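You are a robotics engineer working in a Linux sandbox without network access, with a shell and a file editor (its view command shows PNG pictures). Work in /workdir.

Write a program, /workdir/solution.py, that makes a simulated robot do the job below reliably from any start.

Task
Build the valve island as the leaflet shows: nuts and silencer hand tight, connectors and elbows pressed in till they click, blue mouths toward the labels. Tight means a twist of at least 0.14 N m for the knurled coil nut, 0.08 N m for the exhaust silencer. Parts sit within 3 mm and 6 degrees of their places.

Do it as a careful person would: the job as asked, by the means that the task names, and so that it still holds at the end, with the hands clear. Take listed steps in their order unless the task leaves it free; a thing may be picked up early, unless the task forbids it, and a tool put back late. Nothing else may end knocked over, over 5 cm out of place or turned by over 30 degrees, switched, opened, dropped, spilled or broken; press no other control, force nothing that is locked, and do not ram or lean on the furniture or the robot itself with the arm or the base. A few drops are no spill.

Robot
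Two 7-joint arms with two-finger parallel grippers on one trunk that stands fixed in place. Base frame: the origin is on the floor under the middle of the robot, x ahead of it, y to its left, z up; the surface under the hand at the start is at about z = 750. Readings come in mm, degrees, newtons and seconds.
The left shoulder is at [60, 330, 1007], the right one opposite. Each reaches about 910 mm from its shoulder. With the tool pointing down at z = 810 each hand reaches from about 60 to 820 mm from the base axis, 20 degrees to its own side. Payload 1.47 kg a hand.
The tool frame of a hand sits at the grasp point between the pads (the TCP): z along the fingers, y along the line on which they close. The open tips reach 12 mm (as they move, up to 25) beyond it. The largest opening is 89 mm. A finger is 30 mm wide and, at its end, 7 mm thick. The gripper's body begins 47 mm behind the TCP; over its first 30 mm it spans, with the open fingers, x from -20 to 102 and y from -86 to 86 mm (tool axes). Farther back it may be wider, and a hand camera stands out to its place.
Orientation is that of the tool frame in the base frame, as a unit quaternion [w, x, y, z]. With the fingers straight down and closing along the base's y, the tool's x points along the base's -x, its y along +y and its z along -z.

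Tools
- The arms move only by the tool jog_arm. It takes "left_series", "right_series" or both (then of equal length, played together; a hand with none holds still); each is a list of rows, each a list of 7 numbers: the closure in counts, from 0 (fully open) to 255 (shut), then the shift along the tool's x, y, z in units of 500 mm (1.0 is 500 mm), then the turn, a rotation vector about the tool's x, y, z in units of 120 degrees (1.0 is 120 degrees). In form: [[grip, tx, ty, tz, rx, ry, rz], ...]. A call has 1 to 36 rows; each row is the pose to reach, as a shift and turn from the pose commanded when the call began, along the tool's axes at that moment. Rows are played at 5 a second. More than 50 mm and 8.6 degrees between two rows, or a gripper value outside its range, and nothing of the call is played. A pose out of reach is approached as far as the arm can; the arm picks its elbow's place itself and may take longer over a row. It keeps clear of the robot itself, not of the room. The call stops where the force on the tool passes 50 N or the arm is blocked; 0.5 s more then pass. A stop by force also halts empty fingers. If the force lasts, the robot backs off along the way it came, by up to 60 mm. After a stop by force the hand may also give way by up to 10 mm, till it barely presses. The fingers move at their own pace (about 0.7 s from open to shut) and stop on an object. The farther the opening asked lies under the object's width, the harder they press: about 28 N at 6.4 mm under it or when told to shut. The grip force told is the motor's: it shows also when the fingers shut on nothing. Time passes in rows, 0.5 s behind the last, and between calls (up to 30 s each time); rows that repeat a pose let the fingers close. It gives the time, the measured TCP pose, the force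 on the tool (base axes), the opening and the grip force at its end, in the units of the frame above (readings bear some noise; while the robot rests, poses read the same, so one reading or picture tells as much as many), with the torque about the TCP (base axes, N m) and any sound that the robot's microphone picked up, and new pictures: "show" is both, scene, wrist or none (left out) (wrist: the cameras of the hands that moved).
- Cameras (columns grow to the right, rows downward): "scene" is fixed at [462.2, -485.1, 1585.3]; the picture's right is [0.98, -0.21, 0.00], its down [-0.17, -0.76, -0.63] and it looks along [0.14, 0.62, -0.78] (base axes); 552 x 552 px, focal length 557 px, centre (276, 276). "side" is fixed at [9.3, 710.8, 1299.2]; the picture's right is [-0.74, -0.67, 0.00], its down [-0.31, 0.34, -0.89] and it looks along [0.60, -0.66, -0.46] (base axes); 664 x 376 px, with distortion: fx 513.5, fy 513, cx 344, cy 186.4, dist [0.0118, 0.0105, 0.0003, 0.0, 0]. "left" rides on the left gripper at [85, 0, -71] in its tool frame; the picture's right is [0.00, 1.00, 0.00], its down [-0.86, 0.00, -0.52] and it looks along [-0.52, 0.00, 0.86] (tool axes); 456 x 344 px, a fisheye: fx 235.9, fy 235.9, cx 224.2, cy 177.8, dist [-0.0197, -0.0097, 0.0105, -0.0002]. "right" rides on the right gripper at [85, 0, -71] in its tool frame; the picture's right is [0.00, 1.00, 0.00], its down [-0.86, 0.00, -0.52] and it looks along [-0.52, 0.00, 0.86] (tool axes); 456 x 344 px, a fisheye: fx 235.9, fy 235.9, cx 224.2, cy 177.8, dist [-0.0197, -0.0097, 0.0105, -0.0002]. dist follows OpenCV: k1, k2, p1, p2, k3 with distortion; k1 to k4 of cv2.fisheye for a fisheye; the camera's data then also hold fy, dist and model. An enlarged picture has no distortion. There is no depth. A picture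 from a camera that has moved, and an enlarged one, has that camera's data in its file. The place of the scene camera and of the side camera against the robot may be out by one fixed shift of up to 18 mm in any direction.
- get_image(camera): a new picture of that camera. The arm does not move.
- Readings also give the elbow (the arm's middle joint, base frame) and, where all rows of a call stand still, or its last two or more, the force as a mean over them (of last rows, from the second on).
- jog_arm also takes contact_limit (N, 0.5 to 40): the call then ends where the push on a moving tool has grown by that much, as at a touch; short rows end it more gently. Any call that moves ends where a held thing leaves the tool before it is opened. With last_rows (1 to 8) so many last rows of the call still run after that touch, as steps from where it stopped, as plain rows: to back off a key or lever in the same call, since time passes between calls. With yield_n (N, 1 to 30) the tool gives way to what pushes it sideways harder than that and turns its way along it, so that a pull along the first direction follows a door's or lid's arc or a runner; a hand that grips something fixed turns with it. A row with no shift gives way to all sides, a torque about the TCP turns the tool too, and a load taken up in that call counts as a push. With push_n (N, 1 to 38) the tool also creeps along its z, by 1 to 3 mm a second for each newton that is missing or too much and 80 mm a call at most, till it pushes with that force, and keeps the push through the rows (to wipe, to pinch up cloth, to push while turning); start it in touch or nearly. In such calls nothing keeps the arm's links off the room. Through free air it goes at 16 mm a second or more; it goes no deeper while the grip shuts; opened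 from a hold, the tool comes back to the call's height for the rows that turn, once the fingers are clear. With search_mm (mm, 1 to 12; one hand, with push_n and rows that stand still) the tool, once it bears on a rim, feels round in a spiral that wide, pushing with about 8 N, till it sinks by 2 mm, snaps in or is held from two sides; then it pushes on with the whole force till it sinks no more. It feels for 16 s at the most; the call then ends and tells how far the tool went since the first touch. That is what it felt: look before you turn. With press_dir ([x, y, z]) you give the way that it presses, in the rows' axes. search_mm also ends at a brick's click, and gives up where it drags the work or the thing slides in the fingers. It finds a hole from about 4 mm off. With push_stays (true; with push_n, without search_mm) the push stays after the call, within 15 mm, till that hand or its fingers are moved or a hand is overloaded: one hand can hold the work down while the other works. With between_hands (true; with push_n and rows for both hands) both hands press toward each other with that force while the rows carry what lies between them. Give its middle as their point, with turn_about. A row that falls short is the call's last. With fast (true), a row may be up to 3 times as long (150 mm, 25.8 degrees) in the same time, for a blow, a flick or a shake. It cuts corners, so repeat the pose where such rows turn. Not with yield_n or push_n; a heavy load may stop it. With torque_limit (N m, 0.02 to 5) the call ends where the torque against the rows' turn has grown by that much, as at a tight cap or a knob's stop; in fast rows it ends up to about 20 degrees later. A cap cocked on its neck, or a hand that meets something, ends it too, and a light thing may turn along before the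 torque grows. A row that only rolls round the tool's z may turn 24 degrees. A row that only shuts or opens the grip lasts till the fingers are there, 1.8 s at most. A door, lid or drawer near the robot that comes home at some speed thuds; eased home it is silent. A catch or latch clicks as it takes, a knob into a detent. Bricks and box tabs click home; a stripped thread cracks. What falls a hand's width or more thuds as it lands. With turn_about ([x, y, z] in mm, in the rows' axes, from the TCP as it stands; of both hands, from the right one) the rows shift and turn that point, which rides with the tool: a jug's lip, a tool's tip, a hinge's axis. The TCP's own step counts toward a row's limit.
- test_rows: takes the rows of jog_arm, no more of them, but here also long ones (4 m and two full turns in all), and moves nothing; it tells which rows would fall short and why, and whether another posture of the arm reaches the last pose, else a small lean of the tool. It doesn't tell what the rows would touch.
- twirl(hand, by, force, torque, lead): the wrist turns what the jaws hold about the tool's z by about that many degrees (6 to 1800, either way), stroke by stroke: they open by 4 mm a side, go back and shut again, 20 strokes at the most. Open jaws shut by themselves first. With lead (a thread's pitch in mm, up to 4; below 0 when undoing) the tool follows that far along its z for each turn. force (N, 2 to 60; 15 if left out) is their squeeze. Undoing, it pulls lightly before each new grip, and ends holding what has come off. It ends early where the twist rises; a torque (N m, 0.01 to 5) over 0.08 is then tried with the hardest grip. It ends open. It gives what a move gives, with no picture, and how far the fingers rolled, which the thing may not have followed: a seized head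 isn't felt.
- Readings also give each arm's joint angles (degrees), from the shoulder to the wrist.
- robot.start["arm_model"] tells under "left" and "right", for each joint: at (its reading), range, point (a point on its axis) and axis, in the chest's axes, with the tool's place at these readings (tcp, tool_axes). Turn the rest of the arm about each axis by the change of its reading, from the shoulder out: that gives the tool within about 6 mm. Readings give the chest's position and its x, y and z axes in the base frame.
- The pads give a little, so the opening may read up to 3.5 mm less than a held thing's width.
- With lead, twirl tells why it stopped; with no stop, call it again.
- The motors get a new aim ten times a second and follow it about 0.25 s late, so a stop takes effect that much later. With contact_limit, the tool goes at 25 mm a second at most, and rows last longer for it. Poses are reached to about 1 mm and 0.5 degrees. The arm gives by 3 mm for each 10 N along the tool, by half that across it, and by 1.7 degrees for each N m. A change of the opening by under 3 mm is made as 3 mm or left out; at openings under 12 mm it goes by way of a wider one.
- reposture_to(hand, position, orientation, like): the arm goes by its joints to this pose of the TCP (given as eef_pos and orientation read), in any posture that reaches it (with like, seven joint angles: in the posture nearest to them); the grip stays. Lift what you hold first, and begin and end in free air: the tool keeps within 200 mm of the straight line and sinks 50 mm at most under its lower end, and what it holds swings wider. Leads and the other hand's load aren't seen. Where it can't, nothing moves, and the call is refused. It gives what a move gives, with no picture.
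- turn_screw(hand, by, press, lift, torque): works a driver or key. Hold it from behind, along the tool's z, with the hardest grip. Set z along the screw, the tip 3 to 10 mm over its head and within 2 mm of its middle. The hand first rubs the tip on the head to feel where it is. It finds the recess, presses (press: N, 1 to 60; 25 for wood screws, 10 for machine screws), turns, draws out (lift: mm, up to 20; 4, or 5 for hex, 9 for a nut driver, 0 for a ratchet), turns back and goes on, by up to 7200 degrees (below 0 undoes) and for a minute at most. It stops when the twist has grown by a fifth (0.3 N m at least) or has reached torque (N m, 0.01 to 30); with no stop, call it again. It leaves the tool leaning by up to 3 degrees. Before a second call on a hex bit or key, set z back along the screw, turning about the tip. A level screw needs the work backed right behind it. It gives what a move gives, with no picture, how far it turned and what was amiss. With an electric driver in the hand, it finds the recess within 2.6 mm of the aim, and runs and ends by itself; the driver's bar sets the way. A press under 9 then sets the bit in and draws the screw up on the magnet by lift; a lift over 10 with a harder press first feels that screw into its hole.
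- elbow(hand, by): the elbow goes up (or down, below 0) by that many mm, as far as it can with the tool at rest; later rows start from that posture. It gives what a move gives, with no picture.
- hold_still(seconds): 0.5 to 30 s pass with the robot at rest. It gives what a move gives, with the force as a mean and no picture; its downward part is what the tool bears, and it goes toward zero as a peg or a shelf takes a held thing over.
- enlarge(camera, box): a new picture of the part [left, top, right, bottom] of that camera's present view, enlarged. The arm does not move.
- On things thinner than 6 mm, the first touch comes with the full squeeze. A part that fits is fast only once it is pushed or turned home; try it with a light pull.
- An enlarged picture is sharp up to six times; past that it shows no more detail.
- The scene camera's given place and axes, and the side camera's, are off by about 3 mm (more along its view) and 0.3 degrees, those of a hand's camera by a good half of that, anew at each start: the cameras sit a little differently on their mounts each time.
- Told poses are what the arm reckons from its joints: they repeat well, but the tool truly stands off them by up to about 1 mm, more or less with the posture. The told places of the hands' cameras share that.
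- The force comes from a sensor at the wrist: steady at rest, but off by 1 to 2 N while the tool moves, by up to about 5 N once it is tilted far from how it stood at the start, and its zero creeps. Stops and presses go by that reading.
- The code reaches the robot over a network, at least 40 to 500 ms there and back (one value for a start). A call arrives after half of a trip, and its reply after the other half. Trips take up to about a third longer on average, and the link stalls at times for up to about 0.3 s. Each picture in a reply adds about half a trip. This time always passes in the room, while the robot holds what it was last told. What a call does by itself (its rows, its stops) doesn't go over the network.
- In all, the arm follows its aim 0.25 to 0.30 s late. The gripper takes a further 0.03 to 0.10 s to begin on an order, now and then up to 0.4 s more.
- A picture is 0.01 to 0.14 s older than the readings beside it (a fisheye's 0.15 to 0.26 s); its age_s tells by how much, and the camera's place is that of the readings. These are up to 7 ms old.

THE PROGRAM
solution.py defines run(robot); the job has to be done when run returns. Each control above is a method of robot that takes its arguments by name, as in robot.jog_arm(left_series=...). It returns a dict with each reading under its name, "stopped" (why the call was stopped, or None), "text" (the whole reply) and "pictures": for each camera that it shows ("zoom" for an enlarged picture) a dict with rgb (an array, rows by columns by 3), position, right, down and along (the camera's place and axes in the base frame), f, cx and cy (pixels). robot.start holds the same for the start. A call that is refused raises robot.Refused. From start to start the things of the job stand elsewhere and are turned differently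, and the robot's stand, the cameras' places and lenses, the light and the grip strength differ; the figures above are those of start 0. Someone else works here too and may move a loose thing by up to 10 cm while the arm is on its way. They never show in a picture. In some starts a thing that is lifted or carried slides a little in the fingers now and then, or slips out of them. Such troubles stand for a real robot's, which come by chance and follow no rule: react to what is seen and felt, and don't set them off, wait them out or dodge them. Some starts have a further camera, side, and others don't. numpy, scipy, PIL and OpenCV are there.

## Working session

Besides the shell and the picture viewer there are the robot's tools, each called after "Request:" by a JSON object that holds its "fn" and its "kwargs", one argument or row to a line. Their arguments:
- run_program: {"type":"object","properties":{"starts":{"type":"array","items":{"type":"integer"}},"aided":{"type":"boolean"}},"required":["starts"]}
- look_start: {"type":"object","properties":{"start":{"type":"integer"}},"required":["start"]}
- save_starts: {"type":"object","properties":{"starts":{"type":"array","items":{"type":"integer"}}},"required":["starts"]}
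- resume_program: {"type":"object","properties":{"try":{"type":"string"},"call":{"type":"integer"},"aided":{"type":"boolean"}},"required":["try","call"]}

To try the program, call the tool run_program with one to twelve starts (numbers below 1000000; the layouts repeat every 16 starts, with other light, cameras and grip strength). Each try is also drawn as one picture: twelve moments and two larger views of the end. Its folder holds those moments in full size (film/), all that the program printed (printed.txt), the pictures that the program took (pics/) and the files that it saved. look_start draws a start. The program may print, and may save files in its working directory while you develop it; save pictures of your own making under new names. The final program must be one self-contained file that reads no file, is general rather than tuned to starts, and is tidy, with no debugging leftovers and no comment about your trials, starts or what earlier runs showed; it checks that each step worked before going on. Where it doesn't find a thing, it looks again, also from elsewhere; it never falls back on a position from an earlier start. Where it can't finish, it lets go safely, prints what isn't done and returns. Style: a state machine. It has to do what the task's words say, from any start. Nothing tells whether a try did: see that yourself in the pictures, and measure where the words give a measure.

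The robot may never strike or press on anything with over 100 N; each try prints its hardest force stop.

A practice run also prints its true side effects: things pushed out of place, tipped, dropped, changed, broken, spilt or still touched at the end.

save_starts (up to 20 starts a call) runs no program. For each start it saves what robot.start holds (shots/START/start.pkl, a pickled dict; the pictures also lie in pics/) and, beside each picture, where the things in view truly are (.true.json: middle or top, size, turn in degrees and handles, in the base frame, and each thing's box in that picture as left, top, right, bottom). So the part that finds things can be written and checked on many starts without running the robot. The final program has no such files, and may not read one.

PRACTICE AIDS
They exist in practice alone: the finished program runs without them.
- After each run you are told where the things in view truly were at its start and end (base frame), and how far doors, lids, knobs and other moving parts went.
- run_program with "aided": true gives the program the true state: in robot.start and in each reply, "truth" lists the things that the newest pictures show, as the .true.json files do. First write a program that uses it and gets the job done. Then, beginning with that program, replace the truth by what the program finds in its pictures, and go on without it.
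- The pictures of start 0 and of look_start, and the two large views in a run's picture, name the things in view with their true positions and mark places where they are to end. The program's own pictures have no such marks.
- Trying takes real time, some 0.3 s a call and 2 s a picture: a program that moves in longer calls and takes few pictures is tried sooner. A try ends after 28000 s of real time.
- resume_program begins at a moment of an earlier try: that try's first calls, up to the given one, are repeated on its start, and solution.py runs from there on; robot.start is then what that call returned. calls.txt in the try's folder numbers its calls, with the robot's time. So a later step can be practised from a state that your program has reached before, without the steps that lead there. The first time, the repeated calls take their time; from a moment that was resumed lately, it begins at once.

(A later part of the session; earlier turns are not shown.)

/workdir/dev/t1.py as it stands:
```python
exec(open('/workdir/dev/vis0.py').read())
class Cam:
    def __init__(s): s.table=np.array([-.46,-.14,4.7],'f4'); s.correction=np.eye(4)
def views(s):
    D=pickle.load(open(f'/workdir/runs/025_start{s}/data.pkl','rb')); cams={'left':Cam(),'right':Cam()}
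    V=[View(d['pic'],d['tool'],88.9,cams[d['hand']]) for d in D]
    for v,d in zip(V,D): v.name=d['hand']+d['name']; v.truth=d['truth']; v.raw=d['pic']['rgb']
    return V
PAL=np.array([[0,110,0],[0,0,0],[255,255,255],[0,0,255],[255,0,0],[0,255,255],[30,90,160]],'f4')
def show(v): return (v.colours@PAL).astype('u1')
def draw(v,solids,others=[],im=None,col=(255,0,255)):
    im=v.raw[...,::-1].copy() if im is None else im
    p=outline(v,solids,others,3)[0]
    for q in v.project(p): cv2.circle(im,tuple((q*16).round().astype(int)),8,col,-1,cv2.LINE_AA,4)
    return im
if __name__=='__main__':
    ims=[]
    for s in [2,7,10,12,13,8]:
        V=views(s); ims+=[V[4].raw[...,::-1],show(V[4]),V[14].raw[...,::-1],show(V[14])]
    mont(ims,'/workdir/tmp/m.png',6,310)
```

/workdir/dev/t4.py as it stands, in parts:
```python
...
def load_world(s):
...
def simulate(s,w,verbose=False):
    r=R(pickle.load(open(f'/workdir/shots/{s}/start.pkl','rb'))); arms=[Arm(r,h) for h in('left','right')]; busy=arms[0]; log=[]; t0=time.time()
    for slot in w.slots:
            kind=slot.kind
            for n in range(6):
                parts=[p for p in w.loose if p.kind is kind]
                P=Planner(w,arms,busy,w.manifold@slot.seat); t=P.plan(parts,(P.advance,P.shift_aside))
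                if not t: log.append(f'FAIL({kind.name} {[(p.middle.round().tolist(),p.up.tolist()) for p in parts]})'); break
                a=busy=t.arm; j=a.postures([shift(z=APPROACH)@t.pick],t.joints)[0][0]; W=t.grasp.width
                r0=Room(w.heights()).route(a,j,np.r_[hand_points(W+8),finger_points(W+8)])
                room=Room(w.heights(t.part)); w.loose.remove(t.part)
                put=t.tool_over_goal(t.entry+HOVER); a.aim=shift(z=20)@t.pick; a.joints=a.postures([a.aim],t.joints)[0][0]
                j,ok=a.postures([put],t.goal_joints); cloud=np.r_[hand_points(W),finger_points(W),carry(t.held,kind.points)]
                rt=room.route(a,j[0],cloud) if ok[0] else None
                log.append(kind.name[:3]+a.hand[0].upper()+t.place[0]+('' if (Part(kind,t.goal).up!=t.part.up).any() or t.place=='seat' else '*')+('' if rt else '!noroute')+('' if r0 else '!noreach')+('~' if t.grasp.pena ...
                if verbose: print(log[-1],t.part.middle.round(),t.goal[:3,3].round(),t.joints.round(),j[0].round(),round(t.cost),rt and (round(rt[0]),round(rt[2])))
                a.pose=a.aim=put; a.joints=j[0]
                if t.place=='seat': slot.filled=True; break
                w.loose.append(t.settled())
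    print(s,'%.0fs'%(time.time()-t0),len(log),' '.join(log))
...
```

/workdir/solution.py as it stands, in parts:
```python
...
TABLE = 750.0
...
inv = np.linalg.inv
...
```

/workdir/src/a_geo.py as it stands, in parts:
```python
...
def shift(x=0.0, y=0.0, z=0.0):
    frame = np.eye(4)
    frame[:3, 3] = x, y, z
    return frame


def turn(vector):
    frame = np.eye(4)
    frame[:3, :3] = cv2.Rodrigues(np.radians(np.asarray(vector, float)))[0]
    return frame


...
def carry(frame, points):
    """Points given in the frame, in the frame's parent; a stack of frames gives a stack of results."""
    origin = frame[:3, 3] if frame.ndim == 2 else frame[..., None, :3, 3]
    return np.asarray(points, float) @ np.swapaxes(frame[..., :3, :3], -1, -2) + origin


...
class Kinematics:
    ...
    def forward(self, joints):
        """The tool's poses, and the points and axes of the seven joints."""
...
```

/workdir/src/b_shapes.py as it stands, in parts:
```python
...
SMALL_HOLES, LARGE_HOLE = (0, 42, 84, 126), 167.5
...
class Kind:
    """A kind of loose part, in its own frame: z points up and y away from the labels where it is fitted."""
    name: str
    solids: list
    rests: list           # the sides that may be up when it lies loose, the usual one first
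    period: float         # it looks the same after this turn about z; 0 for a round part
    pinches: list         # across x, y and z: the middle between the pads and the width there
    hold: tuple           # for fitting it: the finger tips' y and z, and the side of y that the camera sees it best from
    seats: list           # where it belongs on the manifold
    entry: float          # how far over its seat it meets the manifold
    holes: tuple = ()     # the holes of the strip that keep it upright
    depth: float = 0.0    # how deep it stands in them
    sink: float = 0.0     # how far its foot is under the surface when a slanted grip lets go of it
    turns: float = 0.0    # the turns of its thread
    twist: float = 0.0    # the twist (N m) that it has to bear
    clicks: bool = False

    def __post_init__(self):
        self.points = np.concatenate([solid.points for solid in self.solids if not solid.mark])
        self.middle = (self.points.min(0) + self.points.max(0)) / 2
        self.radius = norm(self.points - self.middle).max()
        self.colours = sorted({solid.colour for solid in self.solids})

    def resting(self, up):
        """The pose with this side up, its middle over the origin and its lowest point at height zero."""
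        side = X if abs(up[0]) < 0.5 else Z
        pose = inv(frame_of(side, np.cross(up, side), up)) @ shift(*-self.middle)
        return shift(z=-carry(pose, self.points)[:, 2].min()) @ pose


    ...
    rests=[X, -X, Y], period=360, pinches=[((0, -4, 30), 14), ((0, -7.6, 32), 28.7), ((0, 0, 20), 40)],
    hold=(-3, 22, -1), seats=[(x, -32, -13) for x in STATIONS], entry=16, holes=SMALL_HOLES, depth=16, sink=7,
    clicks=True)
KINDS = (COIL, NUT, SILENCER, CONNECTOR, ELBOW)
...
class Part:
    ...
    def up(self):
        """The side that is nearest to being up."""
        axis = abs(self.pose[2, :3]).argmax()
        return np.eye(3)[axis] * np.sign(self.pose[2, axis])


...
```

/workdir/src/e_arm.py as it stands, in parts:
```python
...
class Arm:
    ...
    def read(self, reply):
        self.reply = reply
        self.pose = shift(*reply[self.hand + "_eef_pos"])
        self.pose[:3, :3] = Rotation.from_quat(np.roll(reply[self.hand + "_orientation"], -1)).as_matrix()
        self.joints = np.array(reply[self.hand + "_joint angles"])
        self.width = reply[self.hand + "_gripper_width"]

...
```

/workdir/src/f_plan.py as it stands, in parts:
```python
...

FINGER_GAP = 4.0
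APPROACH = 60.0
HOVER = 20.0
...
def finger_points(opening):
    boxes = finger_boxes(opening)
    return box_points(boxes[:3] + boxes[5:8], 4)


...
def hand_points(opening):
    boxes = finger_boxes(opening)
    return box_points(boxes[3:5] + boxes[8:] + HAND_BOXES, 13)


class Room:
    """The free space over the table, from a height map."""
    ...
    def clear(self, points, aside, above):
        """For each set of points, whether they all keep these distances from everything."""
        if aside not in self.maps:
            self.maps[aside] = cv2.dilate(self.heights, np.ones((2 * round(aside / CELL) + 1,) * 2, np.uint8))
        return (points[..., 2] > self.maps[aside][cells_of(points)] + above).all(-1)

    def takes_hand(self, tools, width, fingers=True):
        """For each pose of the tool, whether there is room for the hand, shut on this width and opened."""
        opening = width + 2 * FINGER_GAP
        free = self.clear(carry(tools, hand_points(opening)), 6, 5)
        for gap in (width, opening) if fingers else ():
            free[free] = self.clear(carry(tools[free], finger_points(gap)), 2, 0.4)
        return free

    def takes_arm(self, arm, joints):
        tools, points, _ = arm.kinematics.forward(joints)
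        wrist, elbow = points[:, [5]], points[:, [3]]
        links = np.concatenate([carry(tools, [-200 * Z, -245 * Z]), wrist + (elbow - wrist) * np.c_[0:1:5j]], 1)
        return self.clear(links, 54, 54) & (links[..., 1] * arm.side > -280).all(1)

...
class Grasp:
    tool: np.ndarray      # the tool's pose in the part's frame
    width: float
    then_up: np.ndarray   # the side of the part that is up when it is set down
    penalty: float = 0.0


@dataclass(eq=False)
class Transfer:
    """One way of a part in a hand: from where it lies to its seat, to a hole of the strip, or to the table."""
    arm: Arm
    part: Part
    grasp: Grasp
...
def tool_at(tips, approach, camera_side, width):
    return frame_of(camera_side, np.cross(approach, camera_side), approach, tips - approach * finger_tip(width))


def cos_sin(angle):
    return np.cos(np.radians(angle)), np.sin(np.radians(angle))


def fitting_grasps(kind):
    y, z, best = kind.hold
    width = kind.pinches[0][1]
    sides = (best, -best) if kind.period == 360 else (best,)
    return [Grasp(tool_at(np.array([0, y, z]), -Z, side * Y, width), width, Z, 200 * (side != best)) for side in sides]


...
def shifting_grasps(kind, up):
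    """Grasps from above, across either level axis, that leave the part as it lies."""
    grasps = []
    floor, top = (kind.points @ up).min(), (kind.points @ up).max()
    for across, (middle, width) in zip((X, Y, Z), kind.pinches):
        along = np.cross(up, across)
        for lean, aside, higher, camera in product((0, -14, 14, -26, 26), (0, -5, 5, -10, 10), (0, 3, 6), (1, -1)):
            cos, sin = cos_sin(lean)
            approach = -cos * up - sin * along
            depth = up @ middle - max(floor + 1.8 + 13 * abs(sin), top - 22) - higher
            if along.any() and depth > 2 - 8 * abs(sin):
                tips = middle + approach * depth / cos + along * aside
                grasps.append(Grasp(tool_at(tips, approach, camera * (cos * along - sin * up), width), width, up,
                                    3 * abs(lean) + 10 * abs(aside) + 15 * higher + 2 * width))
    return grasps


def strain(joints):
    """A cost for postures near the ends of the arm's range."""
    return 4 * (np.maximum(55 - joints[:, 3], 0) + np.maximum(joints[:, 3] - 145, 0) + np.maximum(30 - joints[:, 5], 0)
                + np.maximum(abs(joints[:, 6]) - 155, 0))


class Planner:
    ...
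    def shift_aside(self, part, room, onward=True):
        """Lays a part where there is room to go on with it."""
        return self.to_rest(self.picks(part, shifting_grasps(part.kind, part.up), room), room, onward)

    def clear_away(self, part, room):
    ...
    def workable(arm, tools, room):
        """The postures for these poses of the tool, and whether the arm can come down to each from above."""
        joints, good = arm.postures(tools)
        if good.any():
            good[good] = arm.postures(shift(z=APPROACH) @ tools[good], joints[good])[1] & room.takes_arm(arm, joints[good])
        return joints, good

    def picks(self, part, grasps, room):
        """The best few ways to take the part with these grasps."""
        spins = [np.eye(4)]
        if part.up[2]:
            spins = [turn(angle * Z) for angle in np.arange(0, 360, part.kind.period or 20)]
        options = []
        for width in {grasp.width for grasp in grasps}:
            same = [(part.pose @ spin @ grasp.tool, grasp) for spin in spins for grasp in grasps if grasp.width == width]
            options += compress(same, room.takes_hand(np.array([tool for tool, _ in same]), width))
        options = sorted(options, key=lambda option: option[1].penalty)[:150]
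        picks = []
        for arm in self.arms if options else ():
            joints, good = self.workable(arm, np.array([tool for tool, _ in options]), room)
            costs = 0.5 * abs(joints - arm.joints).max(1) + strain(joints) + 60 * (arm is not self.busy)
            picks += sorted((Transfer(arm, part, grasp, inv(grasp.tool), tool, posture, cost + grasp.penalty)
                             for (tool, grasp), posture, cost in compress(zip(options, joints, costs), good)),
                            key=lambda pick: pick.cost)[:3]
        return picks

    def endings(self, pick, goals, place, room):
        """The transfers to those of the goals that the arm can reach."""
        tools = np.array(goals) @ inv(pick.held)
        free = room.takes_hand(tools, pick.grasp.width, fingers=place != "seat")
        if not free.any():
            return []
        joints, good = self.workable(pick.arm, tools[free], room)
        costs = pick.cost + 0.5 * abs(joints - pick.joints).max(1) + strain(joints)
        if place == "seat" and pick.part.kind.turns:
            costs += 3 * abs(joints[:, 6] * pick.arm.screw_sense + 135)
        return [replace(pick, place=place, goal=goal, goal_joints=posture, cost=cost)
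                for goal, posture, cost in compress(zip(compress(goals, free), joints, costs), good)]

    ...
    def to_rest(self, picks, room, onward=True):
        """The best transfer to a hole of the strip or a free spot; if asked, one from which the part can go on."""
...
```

View /workdir/tmp/m.png

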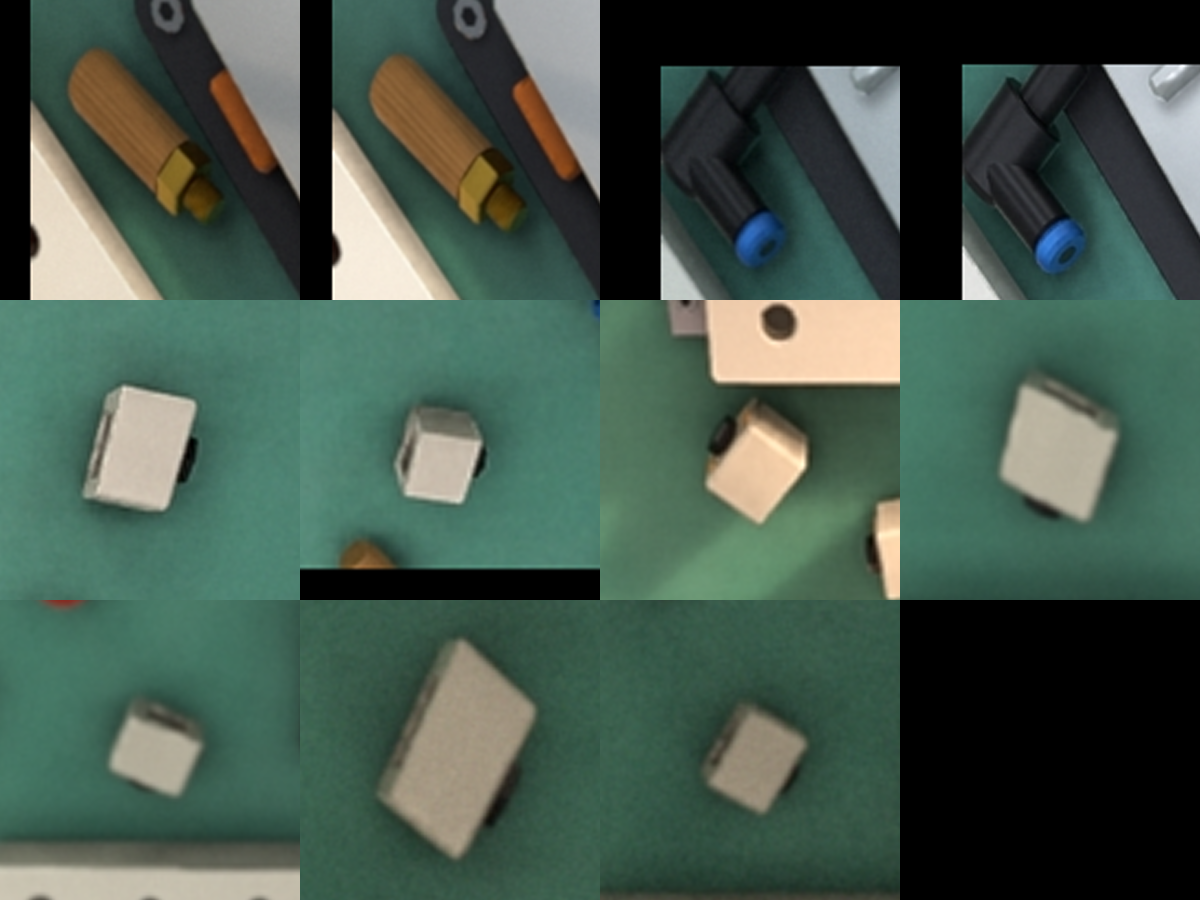

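```bash
cd /workdir && python3 - <<'E'
def sub(f,a,b):
    s=open(f).read(); assert s.count(a)==1,(f,a,s.count(a)); open(f,'w').write(s.replace(a,b))
f='src/f_plan.py'
sub(f,'''    def takes_hand(self, tools, width, fingers=True):
        """For each pose of the tool, whether there is room for the hand, shut on this width and opened."""
        opening = width + 2 * FINGER_GAP
        free = self.clear(carry(tools, hand_points(opening)), 6, 5)
        for gap in (width, opening) if fingers else ():
            free[free] = self.clear(carry(tools[free], finger_points(gap)), 2, 0.4)
        return free
''','''    def takes_hand(self, tools, grasp, margin=2):
        """For each pose of the tool, whether there is room for the hand and, given a margin, for its fingers."""
        free = self.clear(carry(tools, hand_points(grasp.opening)), 6, 5)
        for opening in () if margin is None else (grasp.width, grasp.opening):
            free[free] = self.clear(carry(tools[free], finger_points(opening)), margin, 0.4)
        return free
''')
sub(f,'''    tool: np.ndarray      # the tool's pose in the part's frame
    width: float
    then_up: np.ndarray   # the side of the part that is up when it is set down
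    penalty: float = 0.0
''','''    tool: np.ndarray      # the tool's pose in the part's frame
    width: float
    then_up: np.ndarray   # the side of the part that is up when it is set down
    penalty: float = 0.0
    gap: float = 4.0      # between the part and each open finger
    skew: float = 0.0     # the hand comes down turned by this much, and the part turns as the jaws shut

    @property
    def opening(self):
        return round(self.width + 2 * self.gap + abs(self.skew) / 2)
''')
sub(f,'FINGER_GAP = 4.0\n','')
sub(f,'''    y, z, best = kind.hold
    width = kind.pinches[0][1]
    sides = (best, -best) if kind.period == 360 else (best,)
    return [Grasp(tool_at(np.array([0, y, z]), -Z, side * Y, width), width, Z, 200 * (side != best)) for side in sides]
''','''    """Grasps from above with which an upright part can be put on its seat."""
    y, z, best = kind.hold
    width, grasps = kind.pinches[0][1], []
    for side, lean in product((best, -best) if kind.period == 360 else (best,), kind.leans):
        cos, sin = cos_sin(lean)
        grasps.append(Grasp(tool_at(np.array([0, y, z]), sin * Y - cos * Z, side * (cos * Y + sin * Z), width), width, Z,
                            200 * (side != best) + 15 * lean))
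    return grasps
''')
sub(f,'''        for lean, aside, higher, camera in product((0, -14, 14, -26, 26), (0, -5, 5, -10, 10), (0, 3, 6), (1, -1)):
            cos, sin = cos_sin(lean)
            approach = -cos * up - sin * along
            depth = up @ middle - max(floor + 1.8 + 13 * abs(sin), top - 22) - higher
            if along.any() and depth > 2 - 8 * abs(sin):
                tips = middle + approach * depth / cos + along * aside
                grasps.append(Grasp(tool_at(tips, approach, camera * (cos * along - sin * up), width), width, up,
                                    3 * abs(lean) + 10 * abs(aside) + 15 * higher + 2 * width))
    return grasps
''','''        for lean, aside, higher, camera in product((0, -14, 14, -26, 26), (0, -4, 4, -8, 8), (0, 2.2, 4.8), (1, -1)):
            cos, sin = cos_sin(lean)
            approach = -cos * up - sin * along
            depth = up @ middle - max(floor + 1.8 + 13 * abs(sin), top - 22) - higher
            if along.any() and depth > 1.2 - 8 * abs(sin):
                tool = tool_at(middle + approach * depth / cos + along * aside, approach,
                               camera * (cos * along - sin * up), width)
                penalty = 3 * abs(lean) + 10 * abs(aside) + 20 * higher + 2 * width
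                grasps += [Grasp(tool, width, up, penalty + 100 * (4 - gap) + 20 * abs(skew), gap, skew)
                           for gap, skew in product((4, 2.5), (0, -8, 8, -15, 15))]
    return grasps
''')
s=open(f).read()
a=s.index('    def picks(self'); b=s.index('    def endings(self')
s=s[:a]+'''    def picks(self, part, grasps, room, margin=2):
        """The best few ways to take the part with these grasps."""
        spins = np.arange(0, 360, part.kind.period or 20) if part.up[2] else [0]
        options = []
        for grasp in sorted(grasps, key=lambda grasp: grasp.penalty):
            tools = np.array([turn((spin + grasp.skew) * Z) for spin in spins])
            tools = shift(*part.middle) @ tools @ shift(*-part.middle) @ part.pose @ grasp.tool
            options += [(tool, grasp) for tool in tools[room.takes_hand(tools, grasp, margin)]]
            if len(options) > 200:
                break
        picks = []
        for arm in self.arms if options else ():
            joints, good = self.workable(arm, np.array([tool for tool, _ in options]), room)
            costs = 0.5 * abs(joints - arm.joints).max(1) + strain(joints) + 60 * (arm is not self.busy)
            picks += sorted((Transfer(arm, part, grasp, inv(grasp.tool), tool, posture, cost + grasp.penalty)
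                             for (tool, grasp), posture, cost in compress(zip(options, joints, costs), good)),
                            key=lambda pick: pick.cost)[:4]
        return picks

'''+s[b:]
open(f,'w').write(s)
sub(f,'''room.takes_hand(tools, pick.grasp.width, fingers=place != "seat")''','''room.takes_hand(tools, pick.grasp, None if place == "seat" else 2)''')
sub(f,'''        return self.to_rest(self.picks(part, shifting_grasps(part.kind, part.up), room), room, onward)
''','''        grasps = shifting_grasps(part.kind, part.up)
        return self.to_rest(self.picks(part, grasps, room) or self.picks(part, grasps, room, margin=0), room, onward)
''')
sub(f,'''        for lean, aside, higher, camera in product((0, -14, 14, -26, 26), (0, -4, 4, -8, 8), (0, 2.2, 4.8), (1, -1)):''','''        for lean, aside, higher, camera in product((0, -14, 14, -26, 26), (0, -4, 4, -8, 8), (0, 2.2, 4.8), (1, -1)):''')
f='src/b_shapes.py'
sub(f,'''    holes: tuple = () ''','''    leans: tuple = (0,)   # how far the hand may lean toward the labels as it fits it
    holes: tuple = () ''')
sub(f,'''entry=16, holes=SMALL_HOLES, depth=16, sink=7,
    clicks=True)''','''entry=16, leans=(0, 9), holes=SMALL_HOLES,
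    depth=16, sink=7, clicks=True)''')
E
sed -i "s/('~' if t.grasp.penalty==200 else '')/(f'~{t.grasp.penalty:.0f}' if t.grasp.penalty>=130 else '')/; s/hand_points(W+8),finger_points(W+8)/hand_points(t.grasp.opening),finger_points(t.grasp.opening)/" dev/t4.py
export OMP_NUM_THREADS=1; (python3 dev/t4.py 0 2 4 7 > tmp/a.txt 2>&1 & python3 dev/t4.py 9 12 14 > tmp/b.txt 2>&1; wait); cat tmp/a.txt tmp/b.txt | cut -c1-500
```

```text
0 6s 29 coiLs coiLs coiLs coiLs~200 nutLs nutLs nutLs nutLs silLt* silLh silRs conLt conLs conLt conLs conLt* conLt conLs conRt*~132 conRt conLs elbLh elbLs~135 elbRh elbLs~135 elbLh elbRs~135 elbRh elbRs~135
2 7s 30 coiLs coiLs coiRs coiLs nutLs nutLs nutLs nutLs silLt*~334 silRh silRs conRt conLs conLt conLs conRt conRs conRt*~134 conRt conRs elbRh elbLs elbLh elbRs elbRt* elbLh elbLs elbRt* elbLh elbLs
4 7s 32 coiLs coiLs coiLs coiRt* coiLs nutLs nutLs nutRs nutRt* nutRs silLh silRs conLt conLs conLt conLs conLt* conLt conLs conLt* conLt conLs elbLh elbLs elbLh elbRs elbRt* elbRh elbRs elbRt* elbLh elbLs
7 6s 31 coiLs coiLs coiLs coiLs nutLs nutLs nutLs nutLt* nutLs silLh silRs conRt conRs conRt conRs conRt* conRt conRs conRt* conRt conRs elbRh elbRs elbRh elbRs~200 elbRt* elbRh elbRs elbRt*!noroute elbLh elbRs
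9 6s 30 coiLs coiLs~200 coiLs coiLt* coiLs nutRs nutLs nutLs FAIL(nut [([741.0, -59.0, 756.0], [0.0, 0.0, 1.0])]) silRh silRs conRt conRs conLt conLs conRt conRs conRt conRs elbRh elbRs elbLt*~162 elbRh elbRs elbLt* elbLh elbRs elbRt* elbRh elbRs
12 6s 28 coiLs coiLs coiLs coiLs nutLs nutLs nutLs nutLs FAIL(silencer [([777.0, 47.0, 758.0], [1.0, 0.0, 0.0])]) conLt conLs conRt conLs conLt* conLt conLs conLt* conLt conLs elbLh*~143 elbLs~135 elbRh elbRs~135 elbRh elbRs~135 elbRt* elbRh elbRs~135
14 8s 32 coiRs coiLs coiLs coiRt* coiLs nutLs nutLs nutLs nutLs silRt* silRh silRs conRt conRs conRt conRs conRt*~134 conRt conLs conRt*~134 conLt conLs elbRh elbRs elbRh elbRs elbRt* elbRh elbRs elbRt*~339 elbRh elbRs
```

```bash
cd /workdir && python3 - <<'E'
f='src/f_plan.py'
s=open(f).read()
a=s.index('    def picks(self'); b=s.index('    def endings(self')
s=s[:a]+'''    def picks(self, part, grasps, room, margin=2):
        """The best few ways to take the part, from the first batch of these grasps that has any."""
        spins = np.arange(0, 360, part.kind.period or 20) if part.up[2] else [0]
        grasps, batch = sorted(grasps, key=lambda grasp: grasp.penalty), 200 // len(spins)
        picks = []
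        for first in range(0, len(grasps), batch):
            options = []
            for grasp in grasps[first:first + batch]:
                tools = np.array([turn((spin + grasp.skew) * Z) for spin in spins])
                tools = shift(*part.middle) @ tools @ shift(*-part.middle) @ part.pose @ grasp.tool
                options += [(tool, grasp) for tool in tools[room.takes_hand(tools, grasp, margin)]]
            for arm in self.arms if options else ():
                joints, good = self.workable(arm, np.array([tool for tool, _ in options]), room)
                costs = 0.5 * abs(joints - arm.joints).max(1) + strain(joints) + 60 * (arm is not self.busy)
                picks += sorted((Transfer(arm, part, grasp, inv(grasp.tool), tool, posture, cost + grasp.penalty)
                                 for (tool, grasp), posture, cost in compress(zip(options, joints, costs), good)),
                                key=lambda pick: pick.cost)[:4]
            if picks:
                break
        return picks

'''+s[b:]
open(f,'w').write(s)
E
export OMP_NUM_THREADS=1; (python3 dev/t4.py 7 > tmp/a.txt 2>&1 & python3 dev/t4.py 9 12 > tmp/b.txt 2>&1; wait); tail -n 5 tmp/a.txt | cut -c1-400; cat tmp/b.txt | cut -c1-500
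```

```text
elbRs [ 687. -173.  776.] [529. -27. 769.] [14. 44.  0. 81. -0. 55. -1.] [  33.   24.    0.  106.   -0.   51. -147.] 136 (34, 45)
elbRt*!noroute [638.  81. 757.] [480. 192. 757.] [  35.   70.    0.   39.   -0.   72. -147.] [  50.   58.    0.   57.   -0.   65. -130.] 166 None
elbLh [500. 200. 757.] [ 679. -217.  765.] [13. 38.  0. 95.  6. 77. 10.] [ 56.  63. -12.  62. -70.  36. 107.] 153 (40, 0)
elbRs [ 679. -210.  776.] [529. -72. 769.] [ 11.  41.   0.  85.  -0.  53. -79.] [  29.   20.    0.  112.   -0.   49. -151.] 121 (34, 45)
7 6s 31 coiLs coiLs coiLs coiLs nutLs nutLs nutLs nutLt* nutLs silLh silRs conRt conRs conRt conRs conRt* conRt conRs conRt* conRt conRs elbRh elbRs elbRh elbRs~200 elbRt* elbRh elbRs elbRt*!noroute elbLh elbRs
9 6s 31 coiLs coiLs~200 coiLs coiLt* coiLs nutRs nutLs nutLs nutRt* nutRs silRh silRs conRt conRs conLt conLs conRt conRs conRt conRs elbRh elbRs elbLt*~162 elbRh elbRs elbLt* elbLh elbRs elbRt* elbRh elbRs
12 7s 30 coiLs coiLs coiLs coiLs nutLs nutLs nutLs nutLs silLt*~360 silLh silRs conRt conLs conLt conLs conLt* conLt conLs conLt* conLt conLs elbLh*~143 elbLs~135 elbRh elbRs~135 elbRh elbRs~135 elbRt* elbRh elbRs~135
```

```bash
cd /workdir && cat > dev/t7.py <<'E'
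exec(open('/workdir/dev/t4.py').read().split("if __name__=='__main__':\n    for s")[0])
old=Room.route
def route(self,arm,joints,cloud):
    r=old(self,arm,joints,cloud)
    if r is None:
        levels = TABLE + np.array([0, 60, 80, 100, 130, 180, 240, 300])
        for pose, near in ((arm.aim, arm.joints), (arm.kinematics.forward(joints)[0][0], joints)):
            rises = np.unique(np.maximum(levels - carry(pose, cloud)[:, 2].min(), 0))
            poses = np.array([shift(z=rise) @ pose for rise in rises])
            postures, reached = arm.postures(poses, near, easy=False)
            print(pose[:3,3],rises,reached,self.clear(carry(poses, cloud), 12, 12),self.takes_arm(arm,postures),postures[:,3])
    return r
Room.route=route
simulate(7,load_world(7))
E
python3 dev/t7.py | cut -c1-420
```

```text
[649.59  81.3  796.5 ] [  0.  40.  60.  80. 110. 160. 220. 280.] [ True  True False False False False False False] [False  True  True  True  True  True  True  True] [ True  True  True  True  True  True  True  True] [37.42 31.13 22.91 18.62  7.79 29.74 46.78 52.19]
[512.   199.97 796.5 ] [  0.  40.  60.  80. 110. 160. 220. 280.] [ True  True  True  True  True False False False] [ True  True  True  True  True  True  True  True] [ True  True  True  True  True  True  True  True] [56.5  54.19 52.32 49.84 44.59 22.91 50.54 12.31]
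7 6s 31 coiLs coiLs coiLs coiLs nutLs nutLs nutLs nutLt* nutLs silLh silRs conRt conRs conRt conRs conRt* conRt conRs conRt* conRt conRs elbRh elbRs elbRh elbRs~200 elbRt* elbRh elbRs elbRt*!noroute elbLh elbRs
```

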